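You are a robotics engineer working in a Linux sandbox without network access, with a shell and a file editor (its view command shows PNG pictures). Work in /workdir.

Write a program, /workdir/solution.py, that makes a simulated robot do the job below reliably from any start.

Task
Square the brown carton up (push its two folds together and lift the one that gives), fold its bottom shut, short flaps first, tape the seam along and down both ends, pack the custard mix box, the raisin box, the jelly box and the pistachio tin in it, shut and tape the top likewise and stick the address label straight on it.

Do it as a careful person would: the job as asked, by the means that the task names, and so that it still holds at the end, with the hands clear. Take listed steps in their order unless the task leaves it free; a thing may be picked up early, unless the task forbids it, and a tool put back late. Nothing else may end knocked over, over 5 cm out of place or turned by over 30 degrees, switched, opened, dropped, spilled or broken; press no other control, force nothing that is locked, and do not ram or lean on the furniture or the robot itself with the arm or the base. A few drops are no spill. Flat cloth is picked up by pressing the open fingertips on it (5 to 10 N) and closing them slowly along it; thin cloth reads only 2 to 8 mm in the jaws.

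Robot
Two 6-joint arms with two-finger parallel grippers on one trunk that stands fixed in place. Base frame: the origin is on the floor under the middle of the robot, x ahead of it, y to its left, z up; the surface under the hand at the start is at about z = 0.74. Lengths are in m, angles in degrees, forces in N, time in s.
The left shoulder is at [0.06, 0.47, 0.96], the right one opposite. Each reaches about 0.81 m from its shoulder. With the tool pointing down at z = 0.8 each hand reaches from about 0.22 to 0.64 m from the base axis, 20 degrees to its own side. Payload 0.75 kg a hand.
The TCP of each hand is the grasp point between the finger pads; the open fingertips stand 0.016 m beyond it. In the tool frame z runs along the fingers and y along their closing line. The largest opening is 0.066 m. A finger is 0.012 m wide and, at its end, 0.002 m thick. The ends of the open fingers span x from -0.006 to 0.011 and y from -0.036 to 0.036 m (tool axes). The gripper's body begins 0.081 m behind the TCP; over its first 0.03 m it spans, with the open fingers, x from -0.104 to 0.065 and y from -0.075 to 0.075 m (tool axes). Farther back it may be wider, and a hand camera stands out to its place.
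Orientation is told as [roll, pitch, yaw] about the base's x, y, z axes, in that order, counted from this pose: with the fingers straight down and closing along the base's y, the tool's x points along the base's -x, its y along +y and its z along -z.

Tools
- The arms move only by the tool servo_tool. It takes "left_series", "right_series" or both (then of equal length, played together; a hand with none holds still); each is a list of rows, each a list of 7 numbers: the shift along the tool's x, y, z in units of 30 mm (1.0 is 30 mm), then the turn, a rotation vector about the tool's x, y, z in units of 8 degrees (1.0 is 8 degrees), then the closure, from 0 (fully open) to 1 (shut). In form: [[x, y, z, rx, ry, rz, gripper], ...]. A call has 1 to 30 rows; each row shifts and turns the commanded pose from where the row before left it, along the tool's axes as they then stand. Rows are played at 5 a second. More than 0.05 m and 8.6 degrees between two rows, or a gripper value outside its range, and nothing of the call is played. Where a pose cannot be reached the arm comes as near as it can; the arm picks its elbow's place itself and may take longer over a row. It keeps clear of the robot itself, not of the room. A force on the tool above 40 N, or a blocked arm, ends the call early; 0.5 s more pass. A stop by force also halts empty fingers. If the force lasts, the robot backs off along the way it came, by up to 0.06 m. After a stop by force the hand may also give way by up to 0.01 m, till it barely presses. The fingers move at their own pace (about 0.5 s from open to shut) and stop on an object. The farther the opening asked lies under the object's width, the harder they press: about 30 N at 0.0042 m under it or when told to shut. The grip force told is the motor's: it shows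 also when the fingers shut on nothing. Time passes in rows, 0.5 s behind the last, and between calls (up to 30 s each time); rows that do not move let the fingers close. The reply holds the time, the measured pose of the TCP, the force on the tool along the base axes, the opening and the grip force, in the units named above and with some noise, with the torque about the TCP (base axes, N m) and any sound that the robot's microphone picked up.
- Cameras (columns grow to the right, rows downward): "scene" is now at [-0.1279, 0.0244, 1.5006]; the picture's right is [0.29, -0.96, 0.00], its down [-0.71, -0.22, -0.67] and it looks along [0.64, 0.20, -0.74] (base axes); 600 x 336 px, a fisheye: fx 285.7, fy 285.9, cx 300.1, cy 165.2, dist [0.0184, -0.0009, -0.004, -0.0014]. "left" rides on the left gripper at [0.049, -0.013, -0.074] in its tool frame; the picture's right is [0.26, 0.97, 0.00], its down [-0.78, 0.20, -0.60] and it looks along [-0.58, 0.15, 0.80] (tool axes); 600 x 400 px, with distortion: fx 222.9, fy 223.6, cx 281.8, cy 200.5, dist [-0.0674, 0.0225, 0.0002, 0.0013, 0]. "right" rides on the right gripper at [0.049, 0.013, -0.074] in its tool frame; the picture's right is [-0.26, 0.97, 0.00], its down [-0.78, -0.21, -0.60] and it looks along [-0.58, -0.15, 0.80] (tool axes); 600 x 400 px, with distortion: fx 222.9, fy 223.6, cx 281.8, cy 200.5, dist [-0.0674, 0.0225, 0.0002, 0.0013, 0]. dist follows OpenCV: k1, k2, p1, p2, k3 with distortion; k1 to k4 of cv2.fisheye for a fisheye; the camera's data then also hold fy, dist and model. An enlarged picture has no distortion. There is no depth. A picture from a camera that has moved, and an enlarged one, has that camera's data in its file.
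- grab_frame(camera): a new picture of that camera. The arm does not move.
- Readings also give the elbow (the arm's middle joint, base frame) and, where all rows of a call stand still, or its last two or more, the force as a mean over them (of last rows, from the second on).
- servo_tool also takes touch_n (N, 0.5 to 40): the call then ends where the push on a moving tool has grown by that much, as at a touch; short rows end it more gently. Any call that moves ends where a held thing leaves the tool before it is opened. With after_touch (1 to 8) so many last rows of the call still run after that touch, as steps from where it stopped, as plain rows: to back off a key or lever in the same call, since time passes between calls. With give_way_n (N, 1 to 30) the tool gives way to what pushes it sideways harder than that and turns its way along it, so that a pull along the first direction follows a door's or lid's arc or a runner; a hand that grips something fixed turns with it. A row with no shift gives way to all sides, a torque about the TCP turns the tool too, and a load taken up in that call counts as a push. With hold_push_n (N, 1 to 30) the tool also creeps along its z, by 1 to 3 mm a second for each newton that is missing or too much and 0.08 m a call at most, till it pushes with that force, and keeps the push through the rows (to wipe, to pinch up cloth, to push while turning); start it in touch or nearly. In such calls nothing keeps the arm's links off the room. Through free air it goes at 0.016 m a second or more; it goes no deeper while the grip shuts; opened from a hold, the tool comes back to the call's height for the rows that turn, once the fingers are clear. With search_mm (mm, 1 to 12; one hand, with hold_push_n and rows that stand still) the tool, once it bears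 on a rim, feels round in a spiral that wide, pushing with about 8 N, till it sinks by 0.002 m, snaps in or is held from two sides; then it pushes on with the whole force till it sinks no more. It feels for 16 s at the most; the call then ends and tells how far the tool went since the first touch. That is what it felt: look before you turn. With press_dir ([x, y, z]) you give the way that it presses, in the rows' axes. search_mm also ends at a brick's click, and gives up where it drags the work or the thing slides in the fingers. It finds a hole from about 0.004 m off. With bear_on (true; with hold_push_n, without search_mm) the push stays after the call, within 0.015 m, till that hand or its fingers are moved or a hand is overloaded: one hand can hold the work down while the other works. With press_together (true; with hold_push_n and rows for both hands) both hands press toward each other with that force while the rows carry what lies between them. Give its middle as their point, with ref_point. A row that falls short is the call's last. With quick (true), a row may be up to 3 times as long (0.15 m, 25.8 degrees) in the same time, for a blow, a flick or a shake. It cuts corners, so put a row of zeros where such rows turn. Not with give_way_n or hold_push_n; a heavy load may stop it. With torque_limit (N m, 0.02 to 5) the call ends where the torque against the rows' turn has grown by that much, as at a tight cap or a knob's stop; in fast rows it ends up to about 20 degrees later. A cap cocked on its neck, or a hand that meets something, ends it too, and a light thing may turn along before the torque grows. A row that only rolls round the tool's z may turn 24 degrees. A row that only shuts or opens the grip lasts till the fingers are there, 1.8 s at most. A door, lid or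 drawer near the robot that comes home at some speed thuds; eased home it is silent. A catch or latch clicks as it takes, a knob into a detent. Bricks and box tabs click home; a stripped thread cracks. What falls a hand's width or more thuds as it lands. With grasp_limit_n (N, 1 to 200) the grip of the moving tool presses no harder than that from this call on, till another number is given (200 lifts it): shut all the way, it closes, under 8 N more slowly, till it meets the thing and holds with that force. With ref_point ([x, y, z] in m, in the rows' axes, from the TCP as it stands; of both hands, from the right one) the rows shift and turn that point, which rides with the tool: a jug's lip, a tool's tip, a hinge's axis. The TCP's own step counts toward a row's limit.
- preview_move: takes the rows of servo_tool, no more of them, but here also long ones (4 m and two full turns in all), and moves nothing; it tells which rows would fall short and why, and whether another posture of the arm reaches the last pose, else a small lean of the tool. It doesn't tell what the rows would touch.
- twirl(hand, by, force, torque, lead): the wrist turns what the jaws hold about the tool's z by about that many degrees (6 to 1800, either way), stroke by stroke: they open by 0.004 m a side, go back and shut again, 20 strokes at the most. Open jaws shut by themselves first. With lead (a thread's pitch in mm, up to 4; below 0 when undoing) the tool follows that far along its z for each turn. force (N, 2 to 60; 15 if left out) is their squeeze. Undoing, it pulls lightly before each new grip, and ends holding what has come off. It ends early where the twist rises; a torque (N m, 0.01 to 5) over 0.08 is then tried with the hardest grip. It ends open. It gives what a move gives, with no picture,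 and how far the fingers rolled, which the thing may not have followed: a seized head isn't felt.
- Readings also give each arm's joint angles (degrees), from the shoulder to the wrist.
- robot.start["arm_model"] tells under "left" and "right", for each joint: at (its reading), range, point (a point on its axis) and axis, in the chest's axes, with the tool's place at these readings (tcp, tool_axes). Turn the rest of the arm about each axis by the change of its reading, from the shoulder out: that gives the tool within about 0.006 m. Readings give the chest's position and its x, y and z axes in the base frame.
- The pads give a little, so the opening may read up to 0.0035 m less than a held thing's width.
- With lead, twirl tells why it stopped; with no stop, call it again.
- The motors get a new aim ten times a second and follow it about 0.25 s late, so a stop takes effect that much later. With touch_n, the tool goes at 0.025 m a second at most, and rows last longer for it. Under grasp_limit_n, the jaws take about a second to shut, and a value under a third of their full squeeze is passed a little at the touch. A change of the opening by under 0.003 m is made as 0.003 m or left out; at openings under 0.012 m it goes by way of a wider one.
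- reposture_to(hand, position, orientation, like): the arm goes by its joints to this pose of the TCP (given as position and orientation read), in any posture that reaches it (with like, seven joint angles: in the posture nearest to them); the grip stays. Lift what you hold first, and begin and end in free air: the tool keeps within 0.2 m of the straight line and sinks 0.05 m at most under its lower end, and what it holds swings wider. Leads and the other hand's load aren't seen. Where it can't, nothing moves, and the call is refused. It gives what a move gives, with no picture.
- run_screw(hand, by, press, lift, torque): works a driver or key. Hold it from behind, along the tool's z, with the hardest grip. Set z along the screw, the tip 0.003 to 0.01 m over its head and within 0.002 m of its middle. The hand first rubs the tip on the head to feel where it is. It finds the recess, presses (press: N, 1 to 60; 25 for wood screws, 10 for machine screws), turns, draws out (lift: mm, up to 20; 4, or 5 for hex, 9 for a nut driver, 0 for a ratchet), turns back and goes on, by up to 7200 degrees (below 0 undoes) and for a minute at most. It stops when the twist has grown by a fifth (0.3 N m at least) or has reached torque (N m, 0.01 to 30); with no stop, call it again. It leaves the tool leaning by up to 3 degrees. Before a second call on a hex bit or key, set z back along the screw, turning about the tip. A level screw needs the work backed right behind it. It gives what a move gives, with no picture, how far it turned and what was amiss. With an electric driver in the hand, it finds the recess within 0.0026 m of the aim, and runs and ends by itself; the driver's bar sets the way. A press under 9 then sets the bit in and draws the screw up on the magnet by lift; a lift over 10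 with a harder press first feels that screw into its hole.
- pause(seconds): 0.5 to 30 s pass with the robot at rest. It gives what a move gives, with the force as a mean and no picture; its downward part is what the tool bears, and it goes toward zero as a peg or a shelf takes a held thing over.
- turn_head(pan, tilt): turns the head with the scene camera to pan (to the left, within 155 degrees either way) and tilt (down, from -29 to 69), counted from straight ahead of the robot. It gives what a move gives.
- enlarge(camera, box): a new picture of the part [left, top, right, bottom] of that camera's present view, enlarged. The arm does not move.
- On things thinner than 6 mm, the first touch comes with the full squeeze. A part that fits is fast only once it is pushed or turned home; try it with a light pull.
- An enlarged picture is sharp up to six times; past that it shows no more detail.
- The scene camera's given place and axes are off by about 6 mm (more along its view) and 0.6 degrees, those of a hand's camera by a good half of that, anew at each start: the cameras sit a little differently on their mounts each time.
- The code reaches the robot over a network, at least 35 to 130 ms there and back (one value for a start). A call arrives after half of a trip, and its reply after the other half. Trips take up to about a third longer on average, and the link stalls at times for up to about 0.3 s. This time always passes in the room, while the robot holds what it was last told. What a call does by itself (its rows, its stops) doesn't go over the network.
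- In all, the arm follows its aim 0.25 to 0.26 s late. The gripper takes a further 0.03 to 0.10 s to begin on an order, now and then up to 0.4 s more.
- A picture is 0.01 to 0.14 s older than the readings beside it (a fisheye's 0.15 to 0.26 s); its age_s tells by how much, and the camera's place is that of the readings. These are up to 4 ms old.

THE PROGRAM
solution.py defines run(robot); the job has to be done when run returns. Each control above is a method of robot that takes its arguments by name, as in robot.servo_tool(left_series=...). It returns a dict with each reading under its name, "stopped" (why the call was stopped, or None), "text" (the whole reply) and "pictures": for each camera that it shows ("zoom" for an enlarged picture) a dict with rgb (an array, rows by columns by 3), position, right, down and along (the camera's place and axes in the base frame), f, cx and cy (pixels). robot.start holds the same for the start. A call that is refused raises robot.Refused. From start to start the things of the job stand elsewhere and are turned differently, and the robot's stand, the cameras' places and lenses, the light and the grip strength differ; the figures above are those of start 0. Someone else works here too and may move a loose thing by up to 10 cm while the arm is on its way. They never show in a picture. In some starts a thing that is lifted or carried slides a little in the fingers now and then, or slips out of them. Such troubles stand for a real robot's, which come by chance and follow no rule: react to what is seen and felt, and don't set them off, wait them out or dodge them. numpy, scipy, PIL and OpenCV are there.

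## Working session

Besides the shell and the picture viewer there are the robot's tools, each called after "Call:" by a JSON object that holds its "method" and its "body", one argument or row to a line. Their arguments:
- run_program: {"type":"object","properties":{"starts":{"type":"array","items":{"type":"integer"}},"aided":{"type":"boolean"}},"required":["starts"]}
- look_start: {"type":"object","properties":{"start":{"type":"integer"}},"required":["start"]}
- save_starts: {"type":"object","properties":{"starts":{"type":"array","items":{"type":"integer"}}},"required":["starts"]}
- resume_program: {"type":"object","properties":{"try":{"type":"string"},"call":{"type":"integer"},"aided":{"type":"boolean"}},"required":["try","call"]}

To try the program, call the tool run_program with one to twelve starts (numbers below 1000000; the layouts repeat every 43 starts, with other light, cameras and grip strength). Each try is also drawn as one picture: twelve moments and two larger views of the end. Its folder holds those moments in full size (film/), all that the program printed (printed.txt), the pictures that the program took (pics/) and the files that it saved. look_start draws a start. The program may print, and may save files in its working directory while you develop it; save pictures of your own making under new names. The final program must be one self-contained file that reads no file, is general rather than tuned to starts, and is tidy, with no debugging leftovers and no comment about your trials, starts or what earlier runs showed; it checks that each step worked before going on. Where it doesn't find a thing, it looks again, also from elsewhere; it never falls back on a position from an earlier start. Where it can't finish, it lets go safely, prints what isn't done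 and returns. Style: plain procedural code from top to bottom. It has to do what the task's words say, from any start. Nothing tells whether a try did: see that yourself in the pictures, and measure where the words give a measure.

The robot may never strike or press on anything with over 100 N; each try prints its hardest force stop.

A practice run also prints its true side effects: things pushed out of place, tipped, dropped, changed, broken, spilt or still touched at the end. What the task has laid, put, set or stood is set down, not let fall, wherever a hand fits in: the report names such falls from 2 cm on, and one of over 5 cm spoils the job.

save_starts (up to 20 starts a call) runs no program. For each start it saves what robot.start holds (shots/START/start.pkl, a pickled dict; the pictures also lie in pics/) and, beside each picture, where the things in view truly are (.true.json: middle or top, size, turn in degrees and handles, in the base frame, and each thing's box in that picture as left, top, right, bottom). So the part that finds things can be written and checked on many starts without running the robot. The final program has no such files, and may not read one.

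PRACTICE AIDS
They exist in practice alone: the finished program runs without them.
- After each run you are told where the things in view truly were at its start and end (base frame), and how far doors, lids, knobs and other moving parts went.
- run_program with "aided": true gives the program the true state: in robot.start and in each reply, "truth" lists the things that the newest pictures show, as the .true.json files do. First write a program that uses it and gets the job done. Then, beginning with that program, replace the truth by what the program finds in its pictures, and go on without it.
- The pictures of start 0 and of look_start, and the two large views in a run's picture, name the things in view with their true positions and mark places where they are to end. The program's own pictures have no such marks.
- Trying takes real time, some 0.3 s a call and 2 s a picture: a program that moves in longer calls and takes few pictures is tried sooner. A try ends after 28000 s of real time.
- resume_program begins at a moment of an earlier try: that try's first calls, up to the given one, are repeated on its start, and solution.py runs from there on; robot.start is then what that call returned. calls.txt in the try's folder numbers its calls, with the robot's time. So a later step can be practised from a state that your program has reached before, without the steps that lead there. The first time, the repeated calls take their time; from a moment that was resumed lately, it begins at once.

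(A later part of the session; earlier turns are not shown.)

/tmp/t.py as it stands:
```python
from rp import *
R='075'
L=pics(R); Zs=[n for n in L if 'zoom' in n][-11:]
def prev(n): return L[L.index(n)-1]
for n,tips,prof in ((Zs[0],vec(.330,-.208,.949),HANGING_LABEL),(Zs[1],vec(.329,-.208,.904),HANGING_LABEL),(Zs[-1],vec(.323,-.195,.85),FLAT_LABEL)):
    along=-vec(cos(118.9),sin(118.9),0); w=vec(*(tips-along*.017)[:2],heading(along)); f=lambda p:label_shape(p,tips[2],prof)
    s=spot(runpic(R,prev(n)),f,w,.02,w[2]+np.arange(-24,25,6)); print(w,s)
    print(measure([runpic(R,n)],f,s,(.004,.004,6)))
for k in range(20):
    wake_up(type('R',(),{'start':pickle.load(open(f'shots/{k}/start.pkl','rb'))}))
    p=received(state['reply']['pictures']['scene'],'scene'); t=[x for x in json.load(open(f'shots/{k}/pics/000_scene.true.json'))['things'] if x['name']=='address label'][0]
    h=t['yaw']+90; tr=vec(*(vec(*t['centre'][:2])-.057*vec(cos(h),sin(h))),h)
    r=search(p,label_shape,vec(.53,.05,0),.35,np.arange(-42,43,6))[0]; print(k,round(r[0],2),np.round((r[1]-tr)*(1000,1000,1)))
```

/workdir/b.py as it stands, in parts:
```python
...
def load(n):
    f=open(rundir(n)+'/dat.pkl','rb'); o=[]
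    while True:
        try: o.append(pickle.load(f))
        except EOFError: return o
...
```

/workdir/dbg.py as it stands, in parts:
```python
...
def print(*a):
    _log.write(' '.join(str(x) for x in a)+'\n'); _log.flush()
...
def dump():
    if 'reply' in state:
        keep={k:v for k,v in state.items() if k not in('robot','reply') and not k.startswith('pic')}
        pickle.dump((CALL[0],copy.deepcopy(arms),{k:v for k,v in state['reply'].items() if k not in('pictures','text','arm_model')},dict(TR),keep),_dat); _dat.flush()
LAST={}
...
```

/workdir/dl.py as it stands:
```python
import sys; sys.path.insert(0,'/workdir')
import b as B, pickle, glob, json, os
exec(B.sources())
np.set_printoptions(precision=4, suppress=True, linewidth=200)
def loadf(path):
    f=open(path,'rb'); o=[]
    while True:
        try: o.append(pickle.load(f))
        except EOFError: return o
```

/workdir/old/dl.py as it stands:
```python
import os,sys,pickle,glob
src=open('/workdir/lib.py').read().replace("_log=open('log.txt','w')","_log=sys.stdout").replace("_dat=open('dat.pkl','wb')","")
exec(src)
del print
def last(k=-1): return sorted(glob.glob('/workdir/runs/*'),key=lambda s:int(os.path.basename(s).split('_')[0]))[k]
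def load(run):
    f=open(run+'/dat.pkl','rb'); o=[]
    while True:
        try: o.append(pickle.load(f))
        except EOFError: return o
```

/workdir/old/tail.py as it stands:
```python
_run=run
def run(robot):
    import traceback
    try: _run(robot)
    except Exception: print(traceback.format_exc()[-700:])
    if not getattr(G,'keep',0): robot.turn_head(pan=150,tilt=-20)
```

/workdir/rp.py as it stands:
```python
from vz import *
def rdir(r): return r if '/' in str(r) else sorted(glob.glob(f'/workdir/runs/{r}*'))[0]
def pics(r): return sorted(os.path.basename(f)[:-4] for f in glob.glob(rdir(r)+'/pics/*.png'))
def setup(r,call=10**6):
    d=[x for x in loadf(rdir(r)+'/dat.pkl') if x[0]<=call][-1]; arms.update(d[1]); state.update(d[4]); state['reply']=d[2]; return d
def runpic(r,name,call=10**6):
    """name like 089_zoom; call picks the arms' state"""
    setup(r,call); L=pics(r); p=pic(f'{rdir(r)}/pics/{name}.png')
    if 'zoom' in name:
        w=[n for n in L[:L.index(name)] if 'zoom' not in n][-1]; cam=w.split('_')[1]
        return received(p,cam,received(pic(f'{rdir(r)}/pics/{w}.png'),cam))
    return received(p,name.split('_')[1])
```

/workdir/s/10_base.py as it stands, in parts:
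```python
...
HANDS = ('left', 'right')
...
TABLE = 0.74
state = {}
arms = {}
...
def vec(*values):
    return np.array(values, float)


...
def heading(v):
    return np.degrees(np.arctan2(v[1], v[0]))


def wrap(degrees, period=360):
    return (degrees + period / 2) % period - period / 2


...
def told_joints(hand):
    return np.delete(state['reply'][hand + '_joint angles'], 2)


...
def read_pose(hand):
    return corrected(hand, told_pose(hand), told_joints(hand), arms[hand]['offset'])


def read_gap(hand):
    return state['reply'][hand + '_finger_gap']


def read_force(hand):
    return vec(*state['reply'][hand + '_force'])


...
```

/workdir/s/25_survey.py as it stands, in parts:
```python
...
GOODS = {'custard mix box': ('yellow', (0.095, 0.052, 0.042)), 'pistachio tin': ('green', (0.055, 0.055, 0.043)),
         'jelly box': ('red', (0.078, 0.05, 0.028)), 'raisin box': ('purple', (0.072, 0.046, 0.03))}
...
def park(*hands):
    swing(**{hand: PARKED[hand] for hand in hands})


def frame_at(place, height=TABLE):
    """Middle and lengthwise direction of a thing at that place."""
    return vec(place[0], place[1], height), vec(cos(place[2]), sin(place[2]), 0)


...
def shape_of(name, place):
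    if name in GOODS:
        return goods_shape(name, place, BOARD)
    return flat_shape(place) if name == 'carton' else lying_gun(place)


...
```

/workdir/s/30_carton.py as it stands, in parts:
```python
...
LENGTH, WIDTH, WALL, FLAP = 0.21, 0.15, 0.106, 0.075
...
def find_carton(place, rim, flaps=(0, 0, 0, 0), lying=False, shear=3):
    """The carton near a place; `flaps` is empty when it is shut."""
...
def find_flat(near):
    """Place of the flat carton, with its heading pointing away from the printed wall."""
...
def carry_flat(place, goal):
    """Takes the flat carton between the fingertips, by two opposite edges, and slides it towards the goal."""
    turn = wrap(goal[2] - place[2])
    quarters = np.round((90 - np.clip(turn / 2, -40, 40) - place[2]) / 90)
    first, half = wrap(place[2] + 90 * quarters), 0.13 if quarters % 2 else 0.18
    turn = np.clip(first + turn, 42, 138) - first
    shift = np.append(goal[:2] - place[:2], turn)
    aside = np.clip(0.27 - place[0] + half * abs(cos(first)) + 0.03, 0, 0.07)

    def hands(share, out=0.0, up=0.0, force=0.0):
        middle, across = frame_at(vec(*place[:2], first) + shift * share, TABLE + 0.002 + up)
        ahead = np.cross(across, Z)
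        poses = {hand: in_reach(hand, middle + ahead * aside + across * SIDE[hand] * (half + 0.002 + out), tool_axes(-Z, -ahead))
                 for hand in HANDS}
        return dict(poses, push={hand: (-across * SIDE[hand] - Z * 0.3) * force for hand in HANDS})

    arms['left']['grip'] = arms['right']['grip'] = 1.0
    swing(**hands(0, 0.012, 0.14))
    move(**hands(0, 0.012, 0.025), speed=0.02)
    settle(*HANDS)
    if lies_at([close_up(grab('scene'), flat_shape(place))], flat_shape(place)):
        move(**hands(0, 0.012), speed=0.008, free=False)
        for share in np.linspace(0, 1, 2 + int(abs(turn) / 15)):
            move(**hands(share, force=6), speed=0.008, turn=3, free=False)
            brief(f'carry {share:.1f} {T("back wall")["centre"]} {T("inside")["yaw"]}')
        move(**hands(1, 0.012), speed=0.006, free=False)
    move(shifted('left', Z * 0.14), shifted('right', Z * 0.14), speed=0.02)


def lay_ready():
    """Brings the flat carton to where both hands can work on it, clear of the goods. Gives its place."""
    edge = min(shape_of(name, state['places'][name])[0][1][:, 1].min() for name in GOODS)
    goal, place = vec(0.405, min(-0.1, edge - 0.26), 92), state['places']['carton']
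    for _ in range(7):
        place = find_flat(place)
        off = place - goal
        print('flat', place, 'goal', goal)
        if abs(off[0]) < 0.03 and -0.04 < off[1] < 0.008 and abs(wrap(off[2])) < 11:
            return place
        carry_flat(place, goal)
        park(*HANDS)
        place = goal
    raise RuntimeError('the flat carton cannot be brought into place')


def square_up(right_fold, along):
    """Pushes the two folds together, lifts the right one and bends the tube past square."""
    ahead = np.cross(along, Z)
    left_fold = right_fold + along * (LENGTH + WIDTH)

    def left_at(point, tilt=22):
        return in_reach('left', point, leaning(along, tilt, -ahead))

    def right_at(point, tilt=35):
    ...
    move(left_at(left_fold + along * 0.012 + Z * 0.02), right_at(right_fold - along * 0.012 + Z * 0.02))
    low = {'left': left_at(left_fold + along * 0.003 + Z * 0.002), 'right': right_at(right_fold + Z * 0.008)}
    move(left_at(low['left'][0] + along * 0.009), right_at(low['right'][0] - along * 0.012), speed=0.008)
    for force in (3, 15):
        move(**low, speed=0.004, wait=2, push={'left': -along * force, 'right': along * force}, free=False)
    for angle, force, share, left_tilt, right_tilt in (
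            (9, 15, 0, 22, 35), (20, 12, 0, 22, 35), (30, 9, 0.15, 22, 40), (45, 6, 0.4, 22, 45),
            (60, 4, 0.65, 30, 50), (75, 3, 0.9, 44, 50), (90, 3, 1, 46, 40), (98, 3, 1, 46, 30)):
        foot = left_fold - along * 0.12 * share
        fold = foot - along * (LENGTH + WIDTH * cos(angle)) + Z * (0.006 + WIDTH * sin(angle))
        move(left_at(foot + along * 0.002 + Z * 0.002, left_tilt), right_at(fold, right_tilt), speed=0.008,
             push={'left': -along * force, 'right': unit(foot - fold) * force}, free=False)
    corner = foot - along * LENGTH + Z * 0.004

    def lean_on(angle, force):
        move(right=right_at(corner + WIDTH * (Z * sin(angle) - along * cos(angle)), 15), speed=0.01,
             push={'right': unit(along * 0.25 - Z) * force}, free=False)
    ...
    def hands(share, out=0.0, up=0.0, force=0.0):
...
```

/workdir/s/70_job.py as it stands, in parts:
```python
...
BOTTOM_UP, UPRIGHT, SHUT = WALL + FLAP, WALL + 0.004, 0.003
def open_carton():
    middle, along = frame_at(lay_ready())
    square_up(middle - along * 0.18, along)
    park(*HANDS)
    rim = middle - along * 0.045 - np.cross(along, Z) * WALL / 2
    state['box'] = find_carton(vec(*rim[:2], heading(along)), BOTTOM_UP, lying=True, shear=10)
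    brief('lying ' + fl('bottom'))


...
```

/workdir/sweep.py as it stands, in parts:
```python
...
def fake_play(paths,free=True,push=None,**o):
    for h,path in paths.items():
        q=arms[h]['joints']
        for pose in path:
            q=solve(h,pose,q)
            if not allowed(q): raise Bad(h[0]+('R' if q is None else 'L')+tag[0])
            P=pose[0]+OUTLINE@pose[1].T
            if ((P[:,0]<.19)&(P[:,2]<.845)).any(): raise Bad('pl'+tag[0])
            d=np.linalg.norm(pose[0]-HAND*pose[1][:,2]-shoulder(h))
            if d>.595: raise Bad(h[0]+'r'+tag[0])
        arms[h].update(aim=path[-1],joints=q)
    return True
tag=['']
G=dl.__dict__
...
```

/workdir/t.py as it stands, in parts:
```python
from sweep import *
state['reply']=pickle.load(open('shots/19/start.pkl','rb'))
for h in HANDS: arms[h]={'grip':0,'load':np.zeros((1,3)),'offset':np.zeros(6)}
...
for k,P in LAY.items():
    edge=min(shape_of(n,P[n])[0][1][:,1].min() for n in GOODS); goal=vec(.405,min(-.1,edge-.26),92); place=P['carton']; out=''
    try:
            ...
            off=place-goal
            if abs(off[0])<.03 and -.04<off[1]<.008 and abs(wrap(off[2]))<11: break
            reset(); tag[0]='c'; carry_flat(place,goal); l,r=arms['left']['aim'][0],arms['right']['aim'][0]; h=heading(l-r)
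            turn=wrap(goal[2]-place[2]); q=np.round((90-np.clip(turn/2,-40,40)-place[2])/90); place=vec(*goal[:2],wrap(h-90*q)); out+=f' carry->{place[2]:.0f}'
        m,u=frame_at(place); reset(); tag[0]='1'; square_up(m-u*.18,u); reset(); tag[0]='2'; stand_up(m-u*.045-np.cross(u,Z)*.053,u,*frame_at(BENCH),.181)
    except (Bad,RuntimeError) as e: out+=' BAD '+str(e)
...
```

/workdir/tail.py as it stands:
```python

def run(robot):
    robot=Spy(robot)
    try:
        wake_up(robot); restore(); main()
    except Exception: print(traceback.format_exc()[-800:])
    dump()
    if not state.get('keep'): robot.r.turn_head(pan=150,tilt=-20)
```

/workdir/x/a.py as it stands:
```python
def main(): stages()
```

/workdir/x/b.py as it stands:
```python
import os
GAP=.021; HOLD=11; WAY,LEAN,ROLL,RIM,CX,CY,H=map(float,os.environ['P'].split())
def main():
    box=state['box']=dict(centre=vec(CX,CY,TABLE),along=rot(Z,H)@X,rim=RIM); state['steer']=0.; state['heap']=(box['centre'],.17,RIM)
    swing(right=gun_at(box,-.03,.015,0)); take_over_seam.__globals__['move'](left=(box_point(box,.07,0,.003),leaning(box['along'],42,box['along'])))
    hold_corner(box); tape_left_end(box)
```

```bash
cd /workdir; sed -i "s/raise Bad(h\[0\]+('R' if q is None else 'L')+tag\[0\])/raise Bad(h[0]+('R' if q is None else 'L')+tag[0]+(str(pose[0])+str(q) if VERB else ''))/; s/raise Bad(h\[0\]+'r'+tag\[0\])/raise Bad(h[0]+'r'+tag[0]+(f'{pose[0]} {d:.3f} {pose[1][:,2]}' if VERB else ''))/; s/^tag=\[''\]/tag=['']; VERB=__name__!='__main__'/" sweep.py; python3 t.py | grep BAD
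```

```text
0 -0.206  BAD lrc[ 0.3982 -0.0123  0.882 ] 0.598 [ 0.02   -0.0286 -0.9994]
2 -0.414  BAD the left hand cannot reach [ 0.441 -0.2    0.882]
3 -0.213  BAD lrc[ 0.3982 -0.0195  0.882 ] 0.596 [ 0.0397 -0.0574 -0.9976]
4 -0.23  carry->92 BAD lL1[ 0.4022 -0.1489  0.742 ][55.0962 68.1514 44.2988 36.4858 34.9842 33.4487]
7 -0.21  BAD lL1[ 0.401  -0.1537  0.742 ][55.9029 68.1277 44.575  35.0841 32.8646 27.0426]
9 -0.22  BAD lL1[ 0.4022 -0.159   0.742 ][56.3236 68.5058 44.54   35.698  30.5486 32.4024]
11 -0.213  BAD lrc[ 0.3982 -0.0195  0.882 ] 0.596 [ 0.0397 -0.0574 -0.9976]
15 -0.235  carry->92 BAD lL1[ 0.4024 -0.1611  0.742 ][55.5025 69.0754 44.8343 43.6728 30.346  27.3334]
```

```bash
cd /workdir; python3 - <<'E'
import pickle
print([j['range'] for j in pickle.load(open('shots/19/start.pkl','rb'))['arm_model']['left']['joints']])
s=open('s/30_carton.py').read()
s=s.replace("def square_up(right_fold, along):","def square_up(right_fold, along, travel):").replace("along * 0.12 * share","along * travel * share")
a=s.index("def lay_ready"); b=s.index("def square_up")
s=s[:a]+'''def lay_ready(edge):
    """Brings the flat carton to where both hands can work on it, clear of the goods' edge. Gives its place."""
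    goal, place = vec(0.395, min(-0.1, edge - 0.26), 93), state['places']['carton']
    for _ in range(7):
        place = find_flat(place)
        off = place - goal
        print('flat', place, 'goal', goal)
        if abs(off[0]) < 0.025 and -0.04 < off[1] < 0.012 and abs(wrap(off[2])) < 11:
            return place
        carry_flat(place, goal)
        park(*HANDS)
        place = goal
    raise RuntimeError('the flat carton cannot be brought into place')


'''+s[b:]
s=s.replace("hands(0, 0.012, 0.14)","hands(0, 0.012, 0.12)")
open('s/30_carton.py','w').write(s)
s=open('s/70_job.py').read()
a=s.index("    middle, along = frame_at(lay_ready"); b=s.index("    state['box'] = find_carton(vec(*rim[:2], heading(along)), BOTTOM_UP")
s=s[:a]+'''    edge = min(shape_of(name, state['places'][name])[0][1][:, 1].min() for name in GOODS)
    middle, along = frame_at(lay_ready(edge))
    travel = np.clip((middle + along * 0.18)[1] - min(-0.04, edge - 0.175), 0.03, 0.125)
    square_up(middle - along * 0.18, along, travel)
    park(*HANDS)
    rim = middle + along * (0.075 - travel) - np.cross(along, Z) * WALL / 2
'''+s[b:]
open('s/70_job.py','w').write(s)
s=open('t.py').read()
s=s.replace("vec(.405,min(-.1,edge-.26),92)","vec(.395,min(-.1,edge-.26),93)").replace("<.03 and -.04<off[1]<.008","<.025 and -.04<off[1]<.012").replace("square_up(m-u*.18,u);","tv=np.clip((m+u*.18)[1]-min(-.04,edge-.175),.03,.125); square_up(m-u*.18,u,tv);").replace("m-u*.045","m+u*(.075-tv)")
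open('t.py','w').write(s)
E
sed -i 's/if d>.595/if d>.599/' sweep.py; python3 t.py
```

```text
0 -0.206  carry->92
1 -0.163 
2 -0.414  BAD the left hand cannot reach [ 0.441 -0.2    0.882]
3 -0.213  carry->92 BAD lL1[ 0.4027 -0.1484  0.742 ][54.0188 68.0742 46.1656 45.17   34.202  24.9525]
4 -0.23  carry->92 BAD lL1[ 0.4022 -0.1489  0.742 ][55.0962 68.1514 44.2988 36.4858 34.9842 33.4487]
5 -0.185  carry->92
6 -0.121 
7 -0.21  BAD lL1[ 0.401  -0.1537  0.742 ][55.9029 68.1277 44.575  35.0841 32.8646 27.0426]
8 -0.108  carry->92
9 -0.22  BAD lL1[ 0.4022 -0.159   0.742 ][56.3236 68.5058 44.54   35.698  30.5486 32.4024]
10 -0.163  carry->92
11 -0.213  carry->92 BAD lL1[ 0.4027 -0.1484  0.742 ][54.0188 68.0742 46.1656 45.17   34.202  24.9525]
12 -0.136 
13 -0.132  carry->92
14 -0.1  carry->132 carry->92
15 -0.235  carry->92 BAD lL1[ 0.4024 -0.1611  0.742 ][55.5025 69.0754 44.8343 43.6728 30.346  27.3334]
16 -0.116 
17 -0.13  carry->92
18 -0.102  carry->92
19 -0.113  carry->92
20 -0.113  carry->-138 carry->132 carry->92
21 -0.113  carry->48 carry->92Traceback (most recent call last):
  File "<stdin>", line 2, in <module>
KeyError: 'joints'
```

```bash
cd /workdir; python3 - <<'E'
import pickle
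m=pickle.load(open('shots/19/start.pkl','rb'))['arm_model']['left']; print({k:(v if k in('range',) else '..') for k,v in m.items()} if isinstance(m,dict) else m); print(str(m)[:900])
s=open('s/30_carton.py').read()
s=s.replace("def square_up(right_fold, along):","def square_up(right_fold, along, travel):").replace("along * 0.12 * share","along * travel * share")
a=s.index("def lay_ready"); b=s.index("def square_up")
s=s[:a]+'''def lay_ready(edge):
    """Brings the flat carton to where both hands can work on it, clear of the goods' edge. Gives its place."""
    goal, place = vec(0.395, min(-0.1, edge - 0.26), 93), state['places']['carton']
    for _ in range(7):
        place = find_flat(place)
        off = place - goal
        print('flat', place, 'goal', goal)
        if abs(off[0]) < 0.025 and -0.04 < off[1] < 0.012 and abs(wrap(off[2])) < 11:
            return place
        carry_flat(place, goal)
        park(*HANDS)
        place = goal
    raise RuntimeError('the flat carton cannot be brought into place')


'''+s[b:]
s=s.replace("hands(0, 0.012, 0.14)","hands(0, 0.012, 0.12)")
open('s/30_carton.py','w').write(s)
s=open('s/70_job.py').read()
a=s.index("    middle, along = frame_at(lay_ready"); b=s.index("    state['box'] = find_carton(vec(*rim[:2], heading(along)), BOTTOM_UP")
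s=s[:a]+'''    edge = min(shape_of(name, state['places'][name])[0][1][:, 1].min() for name in GOODS)
    middle, along = frame_at(lay_ready(edge))
    travel = np.clip((middle + along * 0.18)[1] - min(-0.04, edge - 0.175), 0.03, 0.125)
    square_up(middle - along * 0.18, along, travel)
    park(*HANDS)
    rim = middle + along * (0.075 - travel) - np.cross(along, Z) * WALL / 2
'''+s[b:]
open('s/70_job.py','w').write(s)
s=open('t.py').read()
s=s.replace("vec(.405,min(-.1,edge-.26),92)","vec(.395,min(-.1,edge-.26),93)").replace("<.03 and -.04<off[1]<.008","<.025 and -.04<off[1]<.012").replace("square_up(m-u*.18,u);","tv=np.clip((m+u*.18)[1]-min(-.04,edge-.175),.03,.125); square_up(m-u*.18,u,tv);").replace("m-u*.045","m+u*(.075-tv)")
open('t.py','w').write(s)
E
python3 t.py | grep BAD
```

```text
{'at': '..', 'range': [[-175.0, 175.0], [-104.0, 70.0], [0.0, 0.0], [2.0, 178.0], [-175.0, 175.0], [-105.0, 126.0], [-175.0, 175.0]], 'point': '..', 'axis': '..', 'slides': '..', 'tcp': '..', 'tool_axes': '..'}
{'at': [39.25, 1.48, 0.0, 87.04, -0.11, 92.27, 39.11], 'range': [[-175.0, 175.0], [-104.0, 70.0], [0.0, 0.0], [2.0, 178.0], [-175.0, 175.0], [-105.0, 126.0], [-175.0, 175.0]], 'point': [[0.06, 0.47, -0.048], [0.06, 0.47, 0.0], [0.06, 0.47, 0.0], [0.1121, 0.4274, 0.2984], [0.2669, 0.3009, 0.3035], [0.3443, 0.2377, 0.3061], [0.3433, 0.2388, 0.2014]], 'axis': [[0.0, 0.0, -1.0], [0.6327, 0.7744, 0.0], [0.0, 0.0, 0.0], [0.6327, 0.7744, 0.0], [-0.7741, 0.6325, -0.0258], [0.6327, 0.7744, 0.0019], [0.0095, -0.0102, 0.9999]], 'slides': [False, False, False, False, False, False, False], 'tcp': [0.3425, 0.2397, 0.1064], 'tool_axes': [[-1.0, 0.0016, 0.0087], [0.0017, 0.9999, 0.0102], [-0.0087, 0.0102, -0.9999]]}
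2 -0.414  BAD the left hand cannot reach [ 0.441 -0.2    0.862]
20 -0.113  BAD plc
```

```bash
cd /workdir; echo "def main(): stages(0,3)" > x/a.py; ./b.py k,a; cat > ll.sh <<'E'
#!/bin/bash
# ll.sh N PATTERN [width]: filtered logs of the last N runs
for R in $(ls -d runs/* | sort -V | tail -$1); do echo "## $R"; grep -E "$2|STOP|SHORT|Error|Refused" $R/log.txt | cut -c1-${3:-150}; done
E
chmod +x ll.sh
```

```text
(no output)
```

Call:
{"method": "run_program", "body": {
  "starts": [18,14,17,4,8],
  "aided": true
}}

```text
start 18: the program ran to its end; ended at 234 s after 122 calls; force stops 2, the hardest at 55 N; side effects: none; picture: runs/077_start18/film.png
truly, at the start (base frame, m): custard mix box middle [0.297, 0.206, 0.771], turned -88.0 degrees; brown carton inside top [0.259, -0.037, 0.818], turned -101.0 degrees; raisin box middle [0.407, 0.199, 0.765], turned -88.0 degrees; jelly box middle [0.409, 0.319, 0.764], turned -4.0 degrees; pistachio tin middle [0.299, 0.331, 0.771], turned -91.0 degrees; address label middle [0.524, 0.19, 0.815], turned -81.0 degrees; brown carton left wall middle [0.311, -0.017, 0.748], turned to 2.0 degrees (shut 90.0, open 0.0); brown carton left bottom flap middle [0.225, 0.0, 0.748], turned to 0.0 degrees (shut 90.0, open 0.0); brown carton front bottom flap middle [0.216, -0.029, 0.742], turned to 0.0 degrees (shut 90.0, open 0.0); brown carton left top flap middle [0.397, -0.033, 0.748], turned to 0.0 degrees (shut 90.0, open 0.0); brown carton front top flap middle [0.395, -0.064, 0.742], turned to 0.0 degrees (shut 90.0, open 0.0); goods board middle [0.358, 0.26, 0.745], turned -91.0 degrees; brown carton back wall middle [0.277, -0.193, 0.751], turned to 178.0 degrees (shut 90.0, open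 0.0); brown carton back bottom flap middle [0.187, -0.176, 0.751], turned to 0.0 degrees (shut 90.0, open 0.0); label feeder middle [0.55, 0.194, 0.777], turned -81.0 degrees; brown carton back top flap middle [0.367, -0.211, 0.751], turned to 0.0 degrees (shut 90.0, open 0.0)
truly, at the end (base frame, m): brown carton middle [0.312, -0.249, 0.869], turned -57.0 degrees; custard mix box middle [0.297, 0.206, 0.771], turned -88.0 degrees; brown carton inside top [0.377, -0.207, 0.916], turned -57.0 degrees; raisin box middle [0.407, 0.199, 0.765], turned -88.0 degrees; jelly box middle [0.409, 0.319, 0.764], turned -4.0 degrees; pistachio tin middle [0.299, 0.331, 0.771], turned -91.0 degrees; address label middle [0.524, 0.19, 0.815], turned -81.0 degrees; red tape gun middle [0.36, -0.493, 0.769], turned 15.0 degrees; goods board middle [0.358, 0.26, 0.745], turned -91.0 degrees; brown carton right bottom flap middle [0.435, -0.298, 0.956], turned to -0.0 degrees (shut 90.0, open 0.0); brown carton front bottom flap middle [0.312, -0.249, 0.96], turned to 0.3 degrees (shut 90.0, open 0.0); brown carton right wall middle [0.435, -0.298, 0.869], turned to 89.5 degrees (shut 90.0, open 0.0); brown carton right top flap middle [0.435, -0.298, 0.782], turned to -0.0 degrees (shut 90.0, open 0.0); label feeder middle [0.55, 0.194, 0.777], turned -81.0 degrees
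truly, parts that move: brown carton left wall turns from 90 (shut) to 0 (open) degrees: 2 at the start, 2 to 135 on the way, 89.5 at the end; brown carton left bottom flap turns from 90 (shut) to 0 (open) degrees: 0 at the start, 0 to 0 on the way, 0 at the end; brown carton front bottom flap turns from 90 (shut) to 0 (open) degrees: 0 at the start, 0 to 0.3 on the way, 0.3 at the end; brown carton left top flap turns from 90 (shut) to 0 (open) degrees: 0 at the start, 0 to 0 on the way, 0 at the end; brown carton front top flap turns from 90 (shut) to 0 (open) degrees: 0 at the start, 0 to 0.2 on the way, 0.2 at the end; brown carton back wall turns from 90 (shut) to 0 (open) degrees: 178 at the start, 45 to 178 on the way, 90.5 at the end; brown carton back bottom flap turns from 90 (shut) to 0 (open) degrees: 0 at the start, -10.6 to 0 on the way, -1.1 at the end; brown carton back top flap turns from 90 (shut) to 0 (open) degrees: 0 at the start, 0 to 0 on the way, 0 at the end

start 14: the program ran to its end; ended at 286 s after 143 calls; force stops 1, the hardest at 43 N; side effects: none; picture: runs/077_start14/film.png
truly, at the start (base frame, m): custard mix box middle [0.311, 0.326, 0.771], turned -169.0 degrees; brown carton inside top [0.351, -0.057, 0.818], turned 7.0 degrees; raisin box middle [0.321, 0.217, 0.765], turned -169.0 degrees; jelly box middle [0.44, 0.234, 0.764], turned -85.0 degrees; pistachio tin middle [0.434, 0.344, 0.771], turned -172.0 degrees; address label middle [0.619, 0.224, 0.815], turned -114.0 degrees; brown carton left wall middle [0.315, -0.014, 0.748], turned to 2.0 degrees (shut 90.0, open 0.0); brown carton left bottom flap middle [0.326, -0.101, 0.748], turned to 0.0 degrees (shut 90.0, open 0.0); brown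 carton front bottom flap middle [0.356, -0.101, 0.742], turned to 0.0 degrees (shut 90.0, open 0.0); brown carton left top flap middle [0.305, 0.073, 0.748], turned to 0.0 degrees (shut 90.0, open 0.0); brown carton front top flap middle [0.334, 0.08, 0.742], turned to 0.0 degrees (shut 90.0, open 0.0); goods board middle [0.374, 0.275, 0.745], turned -172.0 degrees; brown carton back wall middle [0.494, 0.007, 0.751], turned to 178.0 degrees (shut 90.0, open 0.0); brown carton back bottom flap middle [0.505, -0.083, 0.751], turned to 0.0 degrees (shut 90.0, open 0.0); brown carton back top flap middle [0.483, 0.098, 0.751], turned to 0.0 degrees (shut 90.0, open 0.0); label feeder middle [0.643, 0.213, 0.777], turned -114.0 degrees
truly, at the end (base frame, m): brown carton middle [0.398, -0.053, 0.742], turned -93.0 degrees; brown carton inside top [0.35, -0.051, 0.818], turned -93.0 degrees; raisin box middle [0.321, 0.217, 0.765], turned -169.0 degrees; jelly box middle [0.44, 0.234, 0.764], turned -85.0 degrees; red tape gun middle [0.423, -0.51, 0.769], turned 37.0 degrees; goods board middle [0.374, 0.275, 0.745], turned -172.0 degrees
truly, parts that move: brown carton left wall turns from 90 (shut) to 0 (open) degrees: 2 at the start, 2 to 2 on the way, 2 at the end; brown carton left bottom flap turns from 90 (shut) to 0 (open) degrees: 0 at the start, 0 to 0 on the way, 0 at the end; brown carton front bottom flap turns from 90 (shut) to 0 (open) degrees: 0 at the start, 0 to 0.1 on the way, 0.1 at the end; brown carton left top flap turns from 90 (shut) to 0 (open) degrees: 0 at the start, 0 to 0 on the way, 0 at the end; brown carton front top flap turns from 90 (shut) to 0 (open) degrees: 0 at the start, 0 to 0.3 on the way, 0.3 at the end; brown carton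 back wall turns from 90 (shut) to 0 (open) degrees: 178 at the start, 178 to 178 on the way, 178 at the end; brown carton back bottom flap turns from 90 (shut) to 0 (open) degrees: 0 at the start, 0 to 0.5 on the way, 0.3 at the end; brown carton back top flap turns from 90 (shut) to 0 (open) degrees: 0 at the start, 0 to 0.7 on the way, 0.4 at the end

start 17: the program ran to its end; ended at 229 s after 111 calls; force stops 0; side effects: none; picture: runs/077_start17/film.png
truly, at the start (base frame, m): brown carton middle [0.401, -0.031, 0.742], turned -71.0 degrees; custard mix box middle [0.324, 0.178, 0.771], turned -88.0 degrees; brown carton inside top [0.356, -0.046, 0.818], turned -71.0 degrees; raisin box middle [0.434, 0.171, 0.765], turned -88.0 degrees; jelly box middle [0.435, 0.291, 0.764], turned -4.0 degrees; pistachio tin middle [0.325, 0.303, 0.771], turned -91.0 degrees; address label middle [0.603, 0.163, 0.815], turned -59.0 degrees; goods board middle [0.384, 0.232, 0.745], turned -91.0 degrees; brown carton left bottom flap middle [0.308, -0.031, 0.748], turned to 0.0 degrees (shut 90.0, open 0.0); brown carton left wall middle [0.391, -0.003, 0.748], turned to 2.0 degrees (shut 90.0, open 0.0); brown carton front bottom flap middle [0.314, -0.06, 0.742], turned to 0.0 degrees (shut 90.0, open 0.0); brown carton left top flap middle [0.474, 0.025, 0.748], turned to 0.0 degrees (shut 90.0, open 0.0); brown carton back bottom flap middle [0.362, -0.202, 0.751], turned to 0.0 degrees (shut 90.0, open 0.0); brown carton back wall middle [0.449, -0.173, 0.751], turned to 178.0 degrees (shut 90.0, open 0.0); brown carton front top flap middle [0.487, -0.002, 0.742], turned to 0.0 degrees (shut 90.0, open 0.0); brown carton back top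 flap middle [0.535, -0.144, 0.751], turned to 0.0 degrees (shut 90.0, open 0.0)
truly, at the end (base frame, m): brown carton middle [0.315, -0.25, 0.869], turned -58.0 degrees; custard mix box middle [0.324, 0.178, 0.771], turned -88.0 degrees; brown carton inside top [0.381, -0.21, 0.916], turned -58.0 degrees; raisin box middle [0.434, 0.171, 0.765], turned -88.0 degrees; jelly box middle [0.435, 0.291, 0.764], turned -4.0 degrees; pistachio tin middle [0.325, 0.303, 0.771], turned -91.0 degrees; address label middle [0.603, 0.163, 0.815], turned -59.0 degrees; brown carton right bottom flap middle [0.437, -0.301, 0.956], turned to -0.0 degrees (shut 90.0, open 0.0); goods board middle [0.384, 0.232, 0.745], turned -91.0 degrees; brown carton right wall middle [0.437, -0.301, 0.869], turned to 89.4 degrees (shut 90.0, open 0.0); brown carton front bottom flap middle [0.315, -0.25, 0.96], turned to 0.0 degrees (shut 90.0, open 0.0); red tape gun middle [0.509, -0.407, 0.769], turned -5.0 degrees; brown carton right top flap middle [0.437, -0.301, 0.782], turned to -0.0 degrees (shut 90.0, open 0.0)
truly, parts that move: brown carton left bottom flap turns from 90 (shut) to 0 (open) degrees: 0 at the start, 0 to 0 on the way, 0 at the end; brown carton left wall turns from 90 (shut) to 0 (open) degrees: 2 at the start, 2 to 135 on the way, 89.4 at the end; brown carton front bottom flap turns from 90 (shut) to 0 (open) degrees: 0 at the start, 0 to 0 on the way, 0 at the end; brown carton left top flap turns from 90 (shut) to 0 (open) degrees: 0 at the start, 0 to 0 on the way, 0 at the end; brown carton back bottom flap turns from 90 (shut) to 0 (open) degrees: 0 at the start, -10.8 to 0 on the way, -1.4 at the end; brown carton back wall turns from 90 (shut) to 0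 (open) degrees: 178 at the start, 45 to 178 on the way, 90.6 at the end; brown carton front top flap turns from 90 (shut) to 0 (open) degrees: 0 at the start, 0 to 0 on the way, 0 at the end; brown carton back top flap turns from 90 (shut) to 0 (open) degrees: 0 at the start, 0 to 0 on the way, 0 at the end

start 4: the program ran to its end; ended at 232 s after 109 calls; force stops 0; side effects: none; picture: runs/077_start4/film.png
truly, at the start (base frame, m): brown carton middle [0.403, -0.134, 0.742], turned -84.0 degrees; custard mix box middle [0.323, 0.081, 0.771], turned -92.0 degrees; brown carton inside top [0.356, -0.139, 0.818], turned -84.0 degrees; raisin box middle [0.432, 0.066, 0.765], turned -92.0 degrees; jelly box middle [0.443, 0.186, 0.764], turned -8.0 degrees; pistachio tin middle [0.334, 0.206, 0.771], turned -95.0 degrees; address label middle [0.628, 0.099, 0.815], turned -86.0 degrees; brown carton left bottom flap middle [0.313, -0.113, 0.748], turned to 0.0 degrees (shut 90.0, open 0.0); brown carton front bottom flap middle [0.312, -0.144, 0.742], turned to 0.0 degrees (shut 90.0, open 0.0); brown carton left wall middle [0.4, -0.104, 0.748], turned to 2.0 degrees (shut 90.0, open 0.0); brown carton left top flap middle [0.487, -0.095, 0.748], turned to 0.0 degrees (shut 90.0, open 0.0); brown carton front top flap middle [0.494, -0.125, 0.742], turned to 0.0 degrees (shut 90.0, open 0.0); brown carton back bottom flap middle [0.328, -0.293, 0.751], turned to 0.0 degrees (shut 90.0, open 0.0); brown carton back wall middle [0.419, -0.283, 0.751], turned to 178.0 degrees (shut 90.0, open 0.0); goods board middle [0.388, 0.131, 0.745], turned -95.0 degrees; brown carton back top flap middle [0.51, -0.274, 0.751], turned to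 0.0 degrees (shut 90.0, open 0.0)
truly, at the end (base frame, m): brown carton middle [0.315, -0.251, 0.869], turned -58.0 degrees; custard mix box middle [0.323, 0.081, 0.771], turned -92.0 degrees; brown carton inside top [0.38, -0.21, 0.916], turned -58.0 degrees; raisin box middle [0.432, 0.066, 0.765], turned -92.0 degrees; jelly box middle [0.443, 0.186, 0.764], turned -8.0 degrees; pistachio tin middle [0.334, 0.206, 0.771], turned -95.0 degrees; address label middle [0.628, 0.099, 0.815], turned -86.0 degrees; red tape gun middle [0.502, -0.519, 0.769], turned 32.0 degrees; brown carton right bottom flap middle [0.438, -0.301, 0.956], turned to -0.0 degrees (shut 90.0, open 0.0); brown carton front bottom flap middle [0.315, -0.251, 0.96], turned to 0.0 degrees (shut 90.0, open 0.0); brown carton right wall middle [0.438, -0.301, 0.869], turned to 89.4 degrees (shut 90.0, open 0.0); brown carton right top flap middle [0.438, -0.301, 0.782], turned to -0.0 degrees (shut 90.0, open 0.0)
truly, parts that move: brown carton left bottom flap turns from 90 (shut) to 0 (open) degrees: 0 at the start, 0 to 0 on the way, 0 at the end; brown carton front bottom flap turns from 90 (shut) to 0 (open) degrees: 0 at the start, 0 to 0 on the way, 0 at the end; brown carton left wall turns from 90 (shut) to 0 (open) degrees: 2 at the start, 2 to 135 on the way, 89.4 at the end; brown carton left top flap turns from 90 (shut) to 0 (open) degrees: 0 at the start, 0 to 0 on the way, 0 at the end; brown carton front top flap turns from 90 (shut) to 0 (open) degrees: 0 at the start, 0 to 0.1 on the way, 0.1 at the end; brown carton back bottom flap turns from 90 (shut) to 0 (open) degrees: 0 at the start, -9 to 0 on the way, -1.5 at the end; brown carton back wall turns from 90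 (shut) to 0 (open) degrees: 178 at the start, 45 to 178 on the way, 90.6 at the end; brown carton back top flap turns from 90 (shut) to 0 (open) degrees: 0 at the start, 0 to 0 on the way, 0 at the end

start 8: the program ran to its end; ended at 224 s after 110 calls; force stops 0; side effects: none; picture: runs/077_start8/film.png
truly, at the start (base frame, m): brown carton middle [0.468, -0.031, 0.742], turned -76.0 degrees; custard mix box middle [0.509, 0.286, 0.771], turned 63.0 degrees; brown carton inside top [0.422, -0.042, 0.818], turned -76.0 degrees; raisin box middle [0.417, 0.346, 0.765], turned 63.0 degrees; jelly box middle [0.356, 0.242, 0.764], turned 147.0 degrees; pistachio tin middle [0.446, 0.178, 0.771], turned 60.0 degrees; address label middle [0.648, 0.207, 0.815], turned -75.0 degrees; goods board middle [0.43, 0.269, 0.745], turned 60.0 degrees; brown carton left bottom flap middle [0.376, -0.022, 0.748], turned to 0.0 degrees (shut 90.0, open 0.0); brown carton front bottom flap middle [0.379, -0.052, 0.742], turned to 0.0 degrees (shut 90.0, open 0.0); brown carton back bottom flap middle [0.414, -0.198, 0.751], turned to 0.0 degrees (shut 90.0, open 0.0); brown carton left wall middle [0.461, -0.002, 0.748], turned to 2.0 degrees (shut 90.0, open 0.0); brown carton back wall middle [0.503, -0.177, 0.751], turned to 178.0 degrees (shut 90.0, open 0.0); label feeder middle [0.674, 0.213, 0.777], turned -75.0 degrees; brown carton left top flap middle [0.546, 0.019, 0.748], turned to 0.0 degrees (shut 90.0, open 0.0); brown carton front top flap middle [0.557, -0.01, 0.742], turned to 0.0 degrees (shut 90.0, open 0.0)
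truly, at the end (base frame, m): brown carton middle [0.317, -0.25, 0.869], turned -58.0 degrees; custard mix box middle [0.509, 0.286, 0.771], turned 63.0 degrees; brown carton inside top [0.382, -0.209, 0.916], turned -58.0 degrees; raisin box middle [0.417, 0.346, 0.765], turned 63.0 degrees; jelly box middle [0.356, 0.242, 0.764], turned 147.0 degrees; pistachio tin middle [0.446, 0.178, 0.771], turned 60.0 degrees; address label middle [0.648, 0.207, 0.815], turned -75.0 degrees; goods board middle [0.43, 0.269, 0.745], turned 60.0 degrees; brown carton right bottom flap middle [0.44, -0.3, 0.956], turned to -0.0 degrees (shut 90.0, open 0.0); brown carton right wall middle [0.44, -0.3, 0.869], turned to 89.0 degrees (shut 90.0, open 0.0); brown carton front bottom flap middle [0.317, -0.25, 0.96], turned to 0.0 degrees (shut 90.0, open 0.0); red tape gun middle [0.559, -0.481, 0.769], turned 3.0 degrees; brown carton right top flap middle [0.44, -0.3, 0.782], turned to -0.0 degrees (shut 90.0, open 0.0)
truly, parts that move: brown carton left bottom flap turns from 90 (shut) to 0 (open) degrees: 0 at the start, 0 to 0 on the way, 0 at the end; brown carton front bottom flap turns from 90 (shut) to 0 (open) degrees: 0 at the start, 0 to 0 on the way, 0 at the end; brown carton back bottom flap turns from 90 (shut) to 0 (open) degrees: 0 at the start, -10.6 to 0 on the way, -1.5 at the end; brown carton left wall turns from 90 (shut) to 0 (open) degrees: 2 at the start, 2 to 135 on the way, 89 at the end; brown carton back wall turns from 90 (shut) to 0 (open) degrees: 178 at the start, 45 to 178 on the way, 91 at the end; brown carton left top flap turns from 90 (shut) to 0 (open) degrees: 0 at the start, 0 to 0 on the way, 0 at the end; brown carton front top flap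 turns from 90 (shut) to 0 (open) degrees: 0 at the start, 0 to 0 on the way, 0 at the end; brown carton back top flap turns from 90 (shut) to 0 (open) degrees: 0 at the start, 0 to 0 on the way, 0 at the end
```

```bash
cd /workdir; ./ll.sh 5 "flat|ink|carry|lying|stands|pinch|CAL" 130 | sed 's/|[lr] .*//; s/{.*//'
```

```text
## runs/077_start4
CAL 0.8186803770351329 
ink [0.027 0.007]
flat [ 0.4098 -0.208  96.3789] goal [ 0.395  -0.2283 93.    ]
[62] carry 0.0 [0.423, -0.284, 0.751] -84.0 
[63] carry 1.0 [0.406, -0.299, 0.751] -89.0 
ink [0.0275 0.0069]
flat [ 0.3985 -0.225  93.3898] goal [ 0.395  -0.2283 93.    ]
[97] lying l=0 r=-0 f=0 b=0 w=92.2 c=355,-252,818 -87 
[101] pinch 0.0034 
[108] stands l=0 r=-0 f=0 b=-2 w=89.4 c=380,-210,916 -58 
## runs/077_start8
CAL 0.8622396722430864 
ink [0.0337 0.0101]
flat [  0.4831  -0.1055 103.4551] goal [ 0.395  -0.1089 93.    ]
[63] carry 0.0 [0.504, -0.175, 0.751] -76.0 
[64] carry 1.0 [0.408, -0.181, 0.751] -88.0 
ink [0.0355 0.0106]
flat [ 0.3993 -0.1069 92.2734] goal [ 0.395  -0.1089 93.    ]
[98] lying l=0 r=0 f=0 b=0 w=92.2 c=361,-149,818 -87 
[102] pinch 0.0031 
[109] stands l=0 r=-0 f=0 b=-2 w=89.0 c=382,-209,916 -58 
## runs/077_start14
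CAL 0.7315115286080274 
ink [0.0075 0.0279]
flat [  0.4174   0.0036 186.8786] goal [ 0.395 -0.1   93.   ]
[61] carry 0.0 [0.494, 0.007, 0.751] 7.0 
[62] carry 0.2 [0.495, -0.033, 0.751] -6.0 
[63] carry 0.5 [0.485, -0.076, 0.751] -21.0 
[64] carry 0.8 [0.47, -0.119, 0.751] -35.0 
[65] carry 1.0 [0.452, -0.158, 0.751] -49.0 
ink [0.0311 0.0078]
flat [  0.3946  -0.1006 130.7921] goal [ 0.395 -0.1   93.   ]
[78] carry 0.0 [0.438, -0.156, 0.751] -48.0 
[79] carry 0.3 [0.414, -0.149, 0.751] -56.0 
[80] carry 0.7 [0.406, -0.152, 0.751] -65.0 
[81] carry 1.0 [0.401, -0.158, 0.751] -74.0 
ink [0.0336 0.0081]
flat [  0.3853  -0.0592 104.5643] goal [ 0.395 -0.1   93.   ]
[94] carry 0.0 [0.403, -0.137, 0.751] -75.0 
[95] carry 1.0 [0.4, -0.174, 0.751] -88.0 
ink [0.0343 0.008 ]
flat [ 0.3962 -0.0942 92.3056] goal [ 0.395 -0.1   93.   ]
STOP 106 stopped in row 3 (right hand): the force on the tool passed its limit at 43 N (the readings are from after the
    print(f'== stage 
    state['box'] = find_carton(vec(*rim[:2], heading(along)), BOTTOM_UP, lying=True, shear=10)
    numbers = find('carton', lambda numbers: carton_shape(numbers, rim, lying), vec(*place[:3], 0, *flaps),
    raise RuntimeError(f'the 
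RuntimeError: the carton is not to be seen
## runs/077_start17
CAL 0.8307414104882459 
ink [0.0259 0.0065]
flat [  0.4244  -0.1018 108.761 ] goal [ 0.395  -0.1288 93.    ]
[63] carry 0.0 [0.449, -0.172, 0.751] -71.0 
[64] carry 0.5 [0.427, -0.189, 0.751] -79.0 
[65] carry 1.0 [0.404, -0.204, 0.751] -87.0 
ink [0.0272 0.0063]
flat [ 0.3975 -0.1281 92.2358] goal [ 0.395  -0.1288 93.    ]
[99] lying l=0 r=-0 f=0 b=0 w=92.3 c=357,-157,818 -87 
[103] pinch 0.0031 
[110] stands l=0 r=-0 f=0 b=-1 w=89.4 c=381,-210,916 -58 
## runs/077_start18
CAL 0.7958698830409356 
ink [0.0343 0.0093]
flat [ 0.2943 -0.1224 78.7548] goal [ 0.395  -0.1031 93.    ]
[60] carry 0.0 [0.274, -0.2, 0.751] -101.0 
STOP 61 stopped in row 2 (right hand): the force on the tool passed its limit at 55 N (the readings are from after the
[61] carry 1.0 [0.275, -0.2, 0.751] -101.0 
STOP 62 stopped in row 5 (right hand): the force on the tool passed its limit at 48 N (the readings are from after the
ink [0.0346 0.0092]
flat [ 0.2927 -0.1284 78.8095] goal [ 0.395  -0.1031 93.    ]
[75] carry 0.0 [0.275, -0.199, 0.751] -101.0 
[76] carry 1.0 [0.394, -0.181, 0.751] -86.0 
ink [0.0338 0.0095]
flat [ 0.393  -0.1065 92.7815] goal [ 0.395  -0.1031 93.    ]
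[110] lying l=0 r=-0 f=0 b=0 w=92.3 c=344,-151,818 -87 
[114] pinch 0.0029 
[121] stands l=0 r=-0 f=0 b=-1 w=89.5 c=377,-207,916 -57 
```

```bash
cd /workdir; cat > rd.py <<'E'
import sys,pickle,glob,numpy as np
from dl import *
def recs(run):
    f=open(glob.glob(f'/workdir/runs/{run}*')[0]+'/dat.pkl','rb'); o={}
    while True:
        try: x=pickle.load(f); o[x[0]]=x
        except EOFError: return o
if __name__=='__main__':
    R=recs(sys.argv[1])
    for c in range(int(sys.argv[2]),int(sys.argv[3])+1):
        _,A,r,T,K=R[c]; arms.update(A); state['reply']=r; s=f'{c} t={r["time_s"]:.0f}'
        for h in (sys.argv[4:] or HANDS):
            p=read_pose(h)[0]; f=lambda v:','.join(str(int(round(x))) for x in v)
            s+=f' |{h[0]} {f((p-Z*TABLE)*1000)} e{f((p-A[h]["aim"][0])*1000)} F{f(read_force(h))} q{f(told_joints(h))} g{read_gap(h)*1000:.0f}'
        print(s,r.get('heard',''),(r.get('stopped') or '')[:40])
E
python3 rd.py 077_start18 56 63 right; grep -h "^6[0-3]\b" runs/077_start18/calls.txt | cut -c1-200; python3 rd.py 077_start14 103 110 right
```

```text
56 t=114 |r 296,-321,26 e0,0,-1 F0,0,2 q32,13,136,0,32,40 g0  
57 t=114 |r 296,-321,26 e0,0,-1 F0,0,2 q32,13,136,0,32,40 g0  
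58 t=114 |r 296,-321,26 e0,0,-1 F0,0,2 q32,13,136,0,32,40 g0  
59 t=116 |r 296,-321,1 e0,0,-1 F0,0,10 q32,18,136,0,27,40 g0  
60 t=117 |r 297,-320,1 e-2,-11,-1 F-12,-22,24 q33,19,135,0,28,43 g0  
61 t=118 |r 298,-321,1 e0,0,0 F0,0,3 q32,19,134,0,30,42 g0  stopped in row 2 (right hand): the force
62 t=120 |r 299,-321,1 e0,0,0 F-1,1,9 q33,20,132,-1,33,40 g0  stopped in row 5 (right hand): the force
63 t=122 |r 297,-324,143 e-2,-3,2 F1,1,-4 q33,-3,126,-2,61,41 g0  
60 117.2 s servo_tool
61 118.2 s servo_tool
62 119.8 s servo_tool
63 122.0 s servo_tool
103 t=191 |r 401,-282,151 e-3,4,1 F0,0,2 q12,11,116,38,57,-20 g0  
104 t=193 |r 404,-281,25 e0,5,5 F-5,0,7 q12,29,119,52,43,-42 g0  
105 t=194 |r 411,-277,22 e8,9,14 F-8,2,29 q12,30,118,55,42,-45 g0  
106 t=195 |r 413,-277,21 e0,0,0 F-1,0,6 q12,30,118,55,41,-44 g0  stopped in row 3 (right hand): the force
107 t=197 |r 398,-261,12 e-5,13,4 F5,-3,18 q15,32,119,56,41,-46 g0  
108 t=199 |r 379,-254,20 e-24,18,-9 F3,2,-3 q17,30,120,52,43,-40 g0  
109 t=200 |r 383,-252,45 e-20,13,-12 F0,1,-3 q17,26,120,49,44,-35 g0  
110 t=202 |r 387,-266,68 e-17,7,-13 F3,1,-3 q13,23,120,51,50,-38 g0  
```

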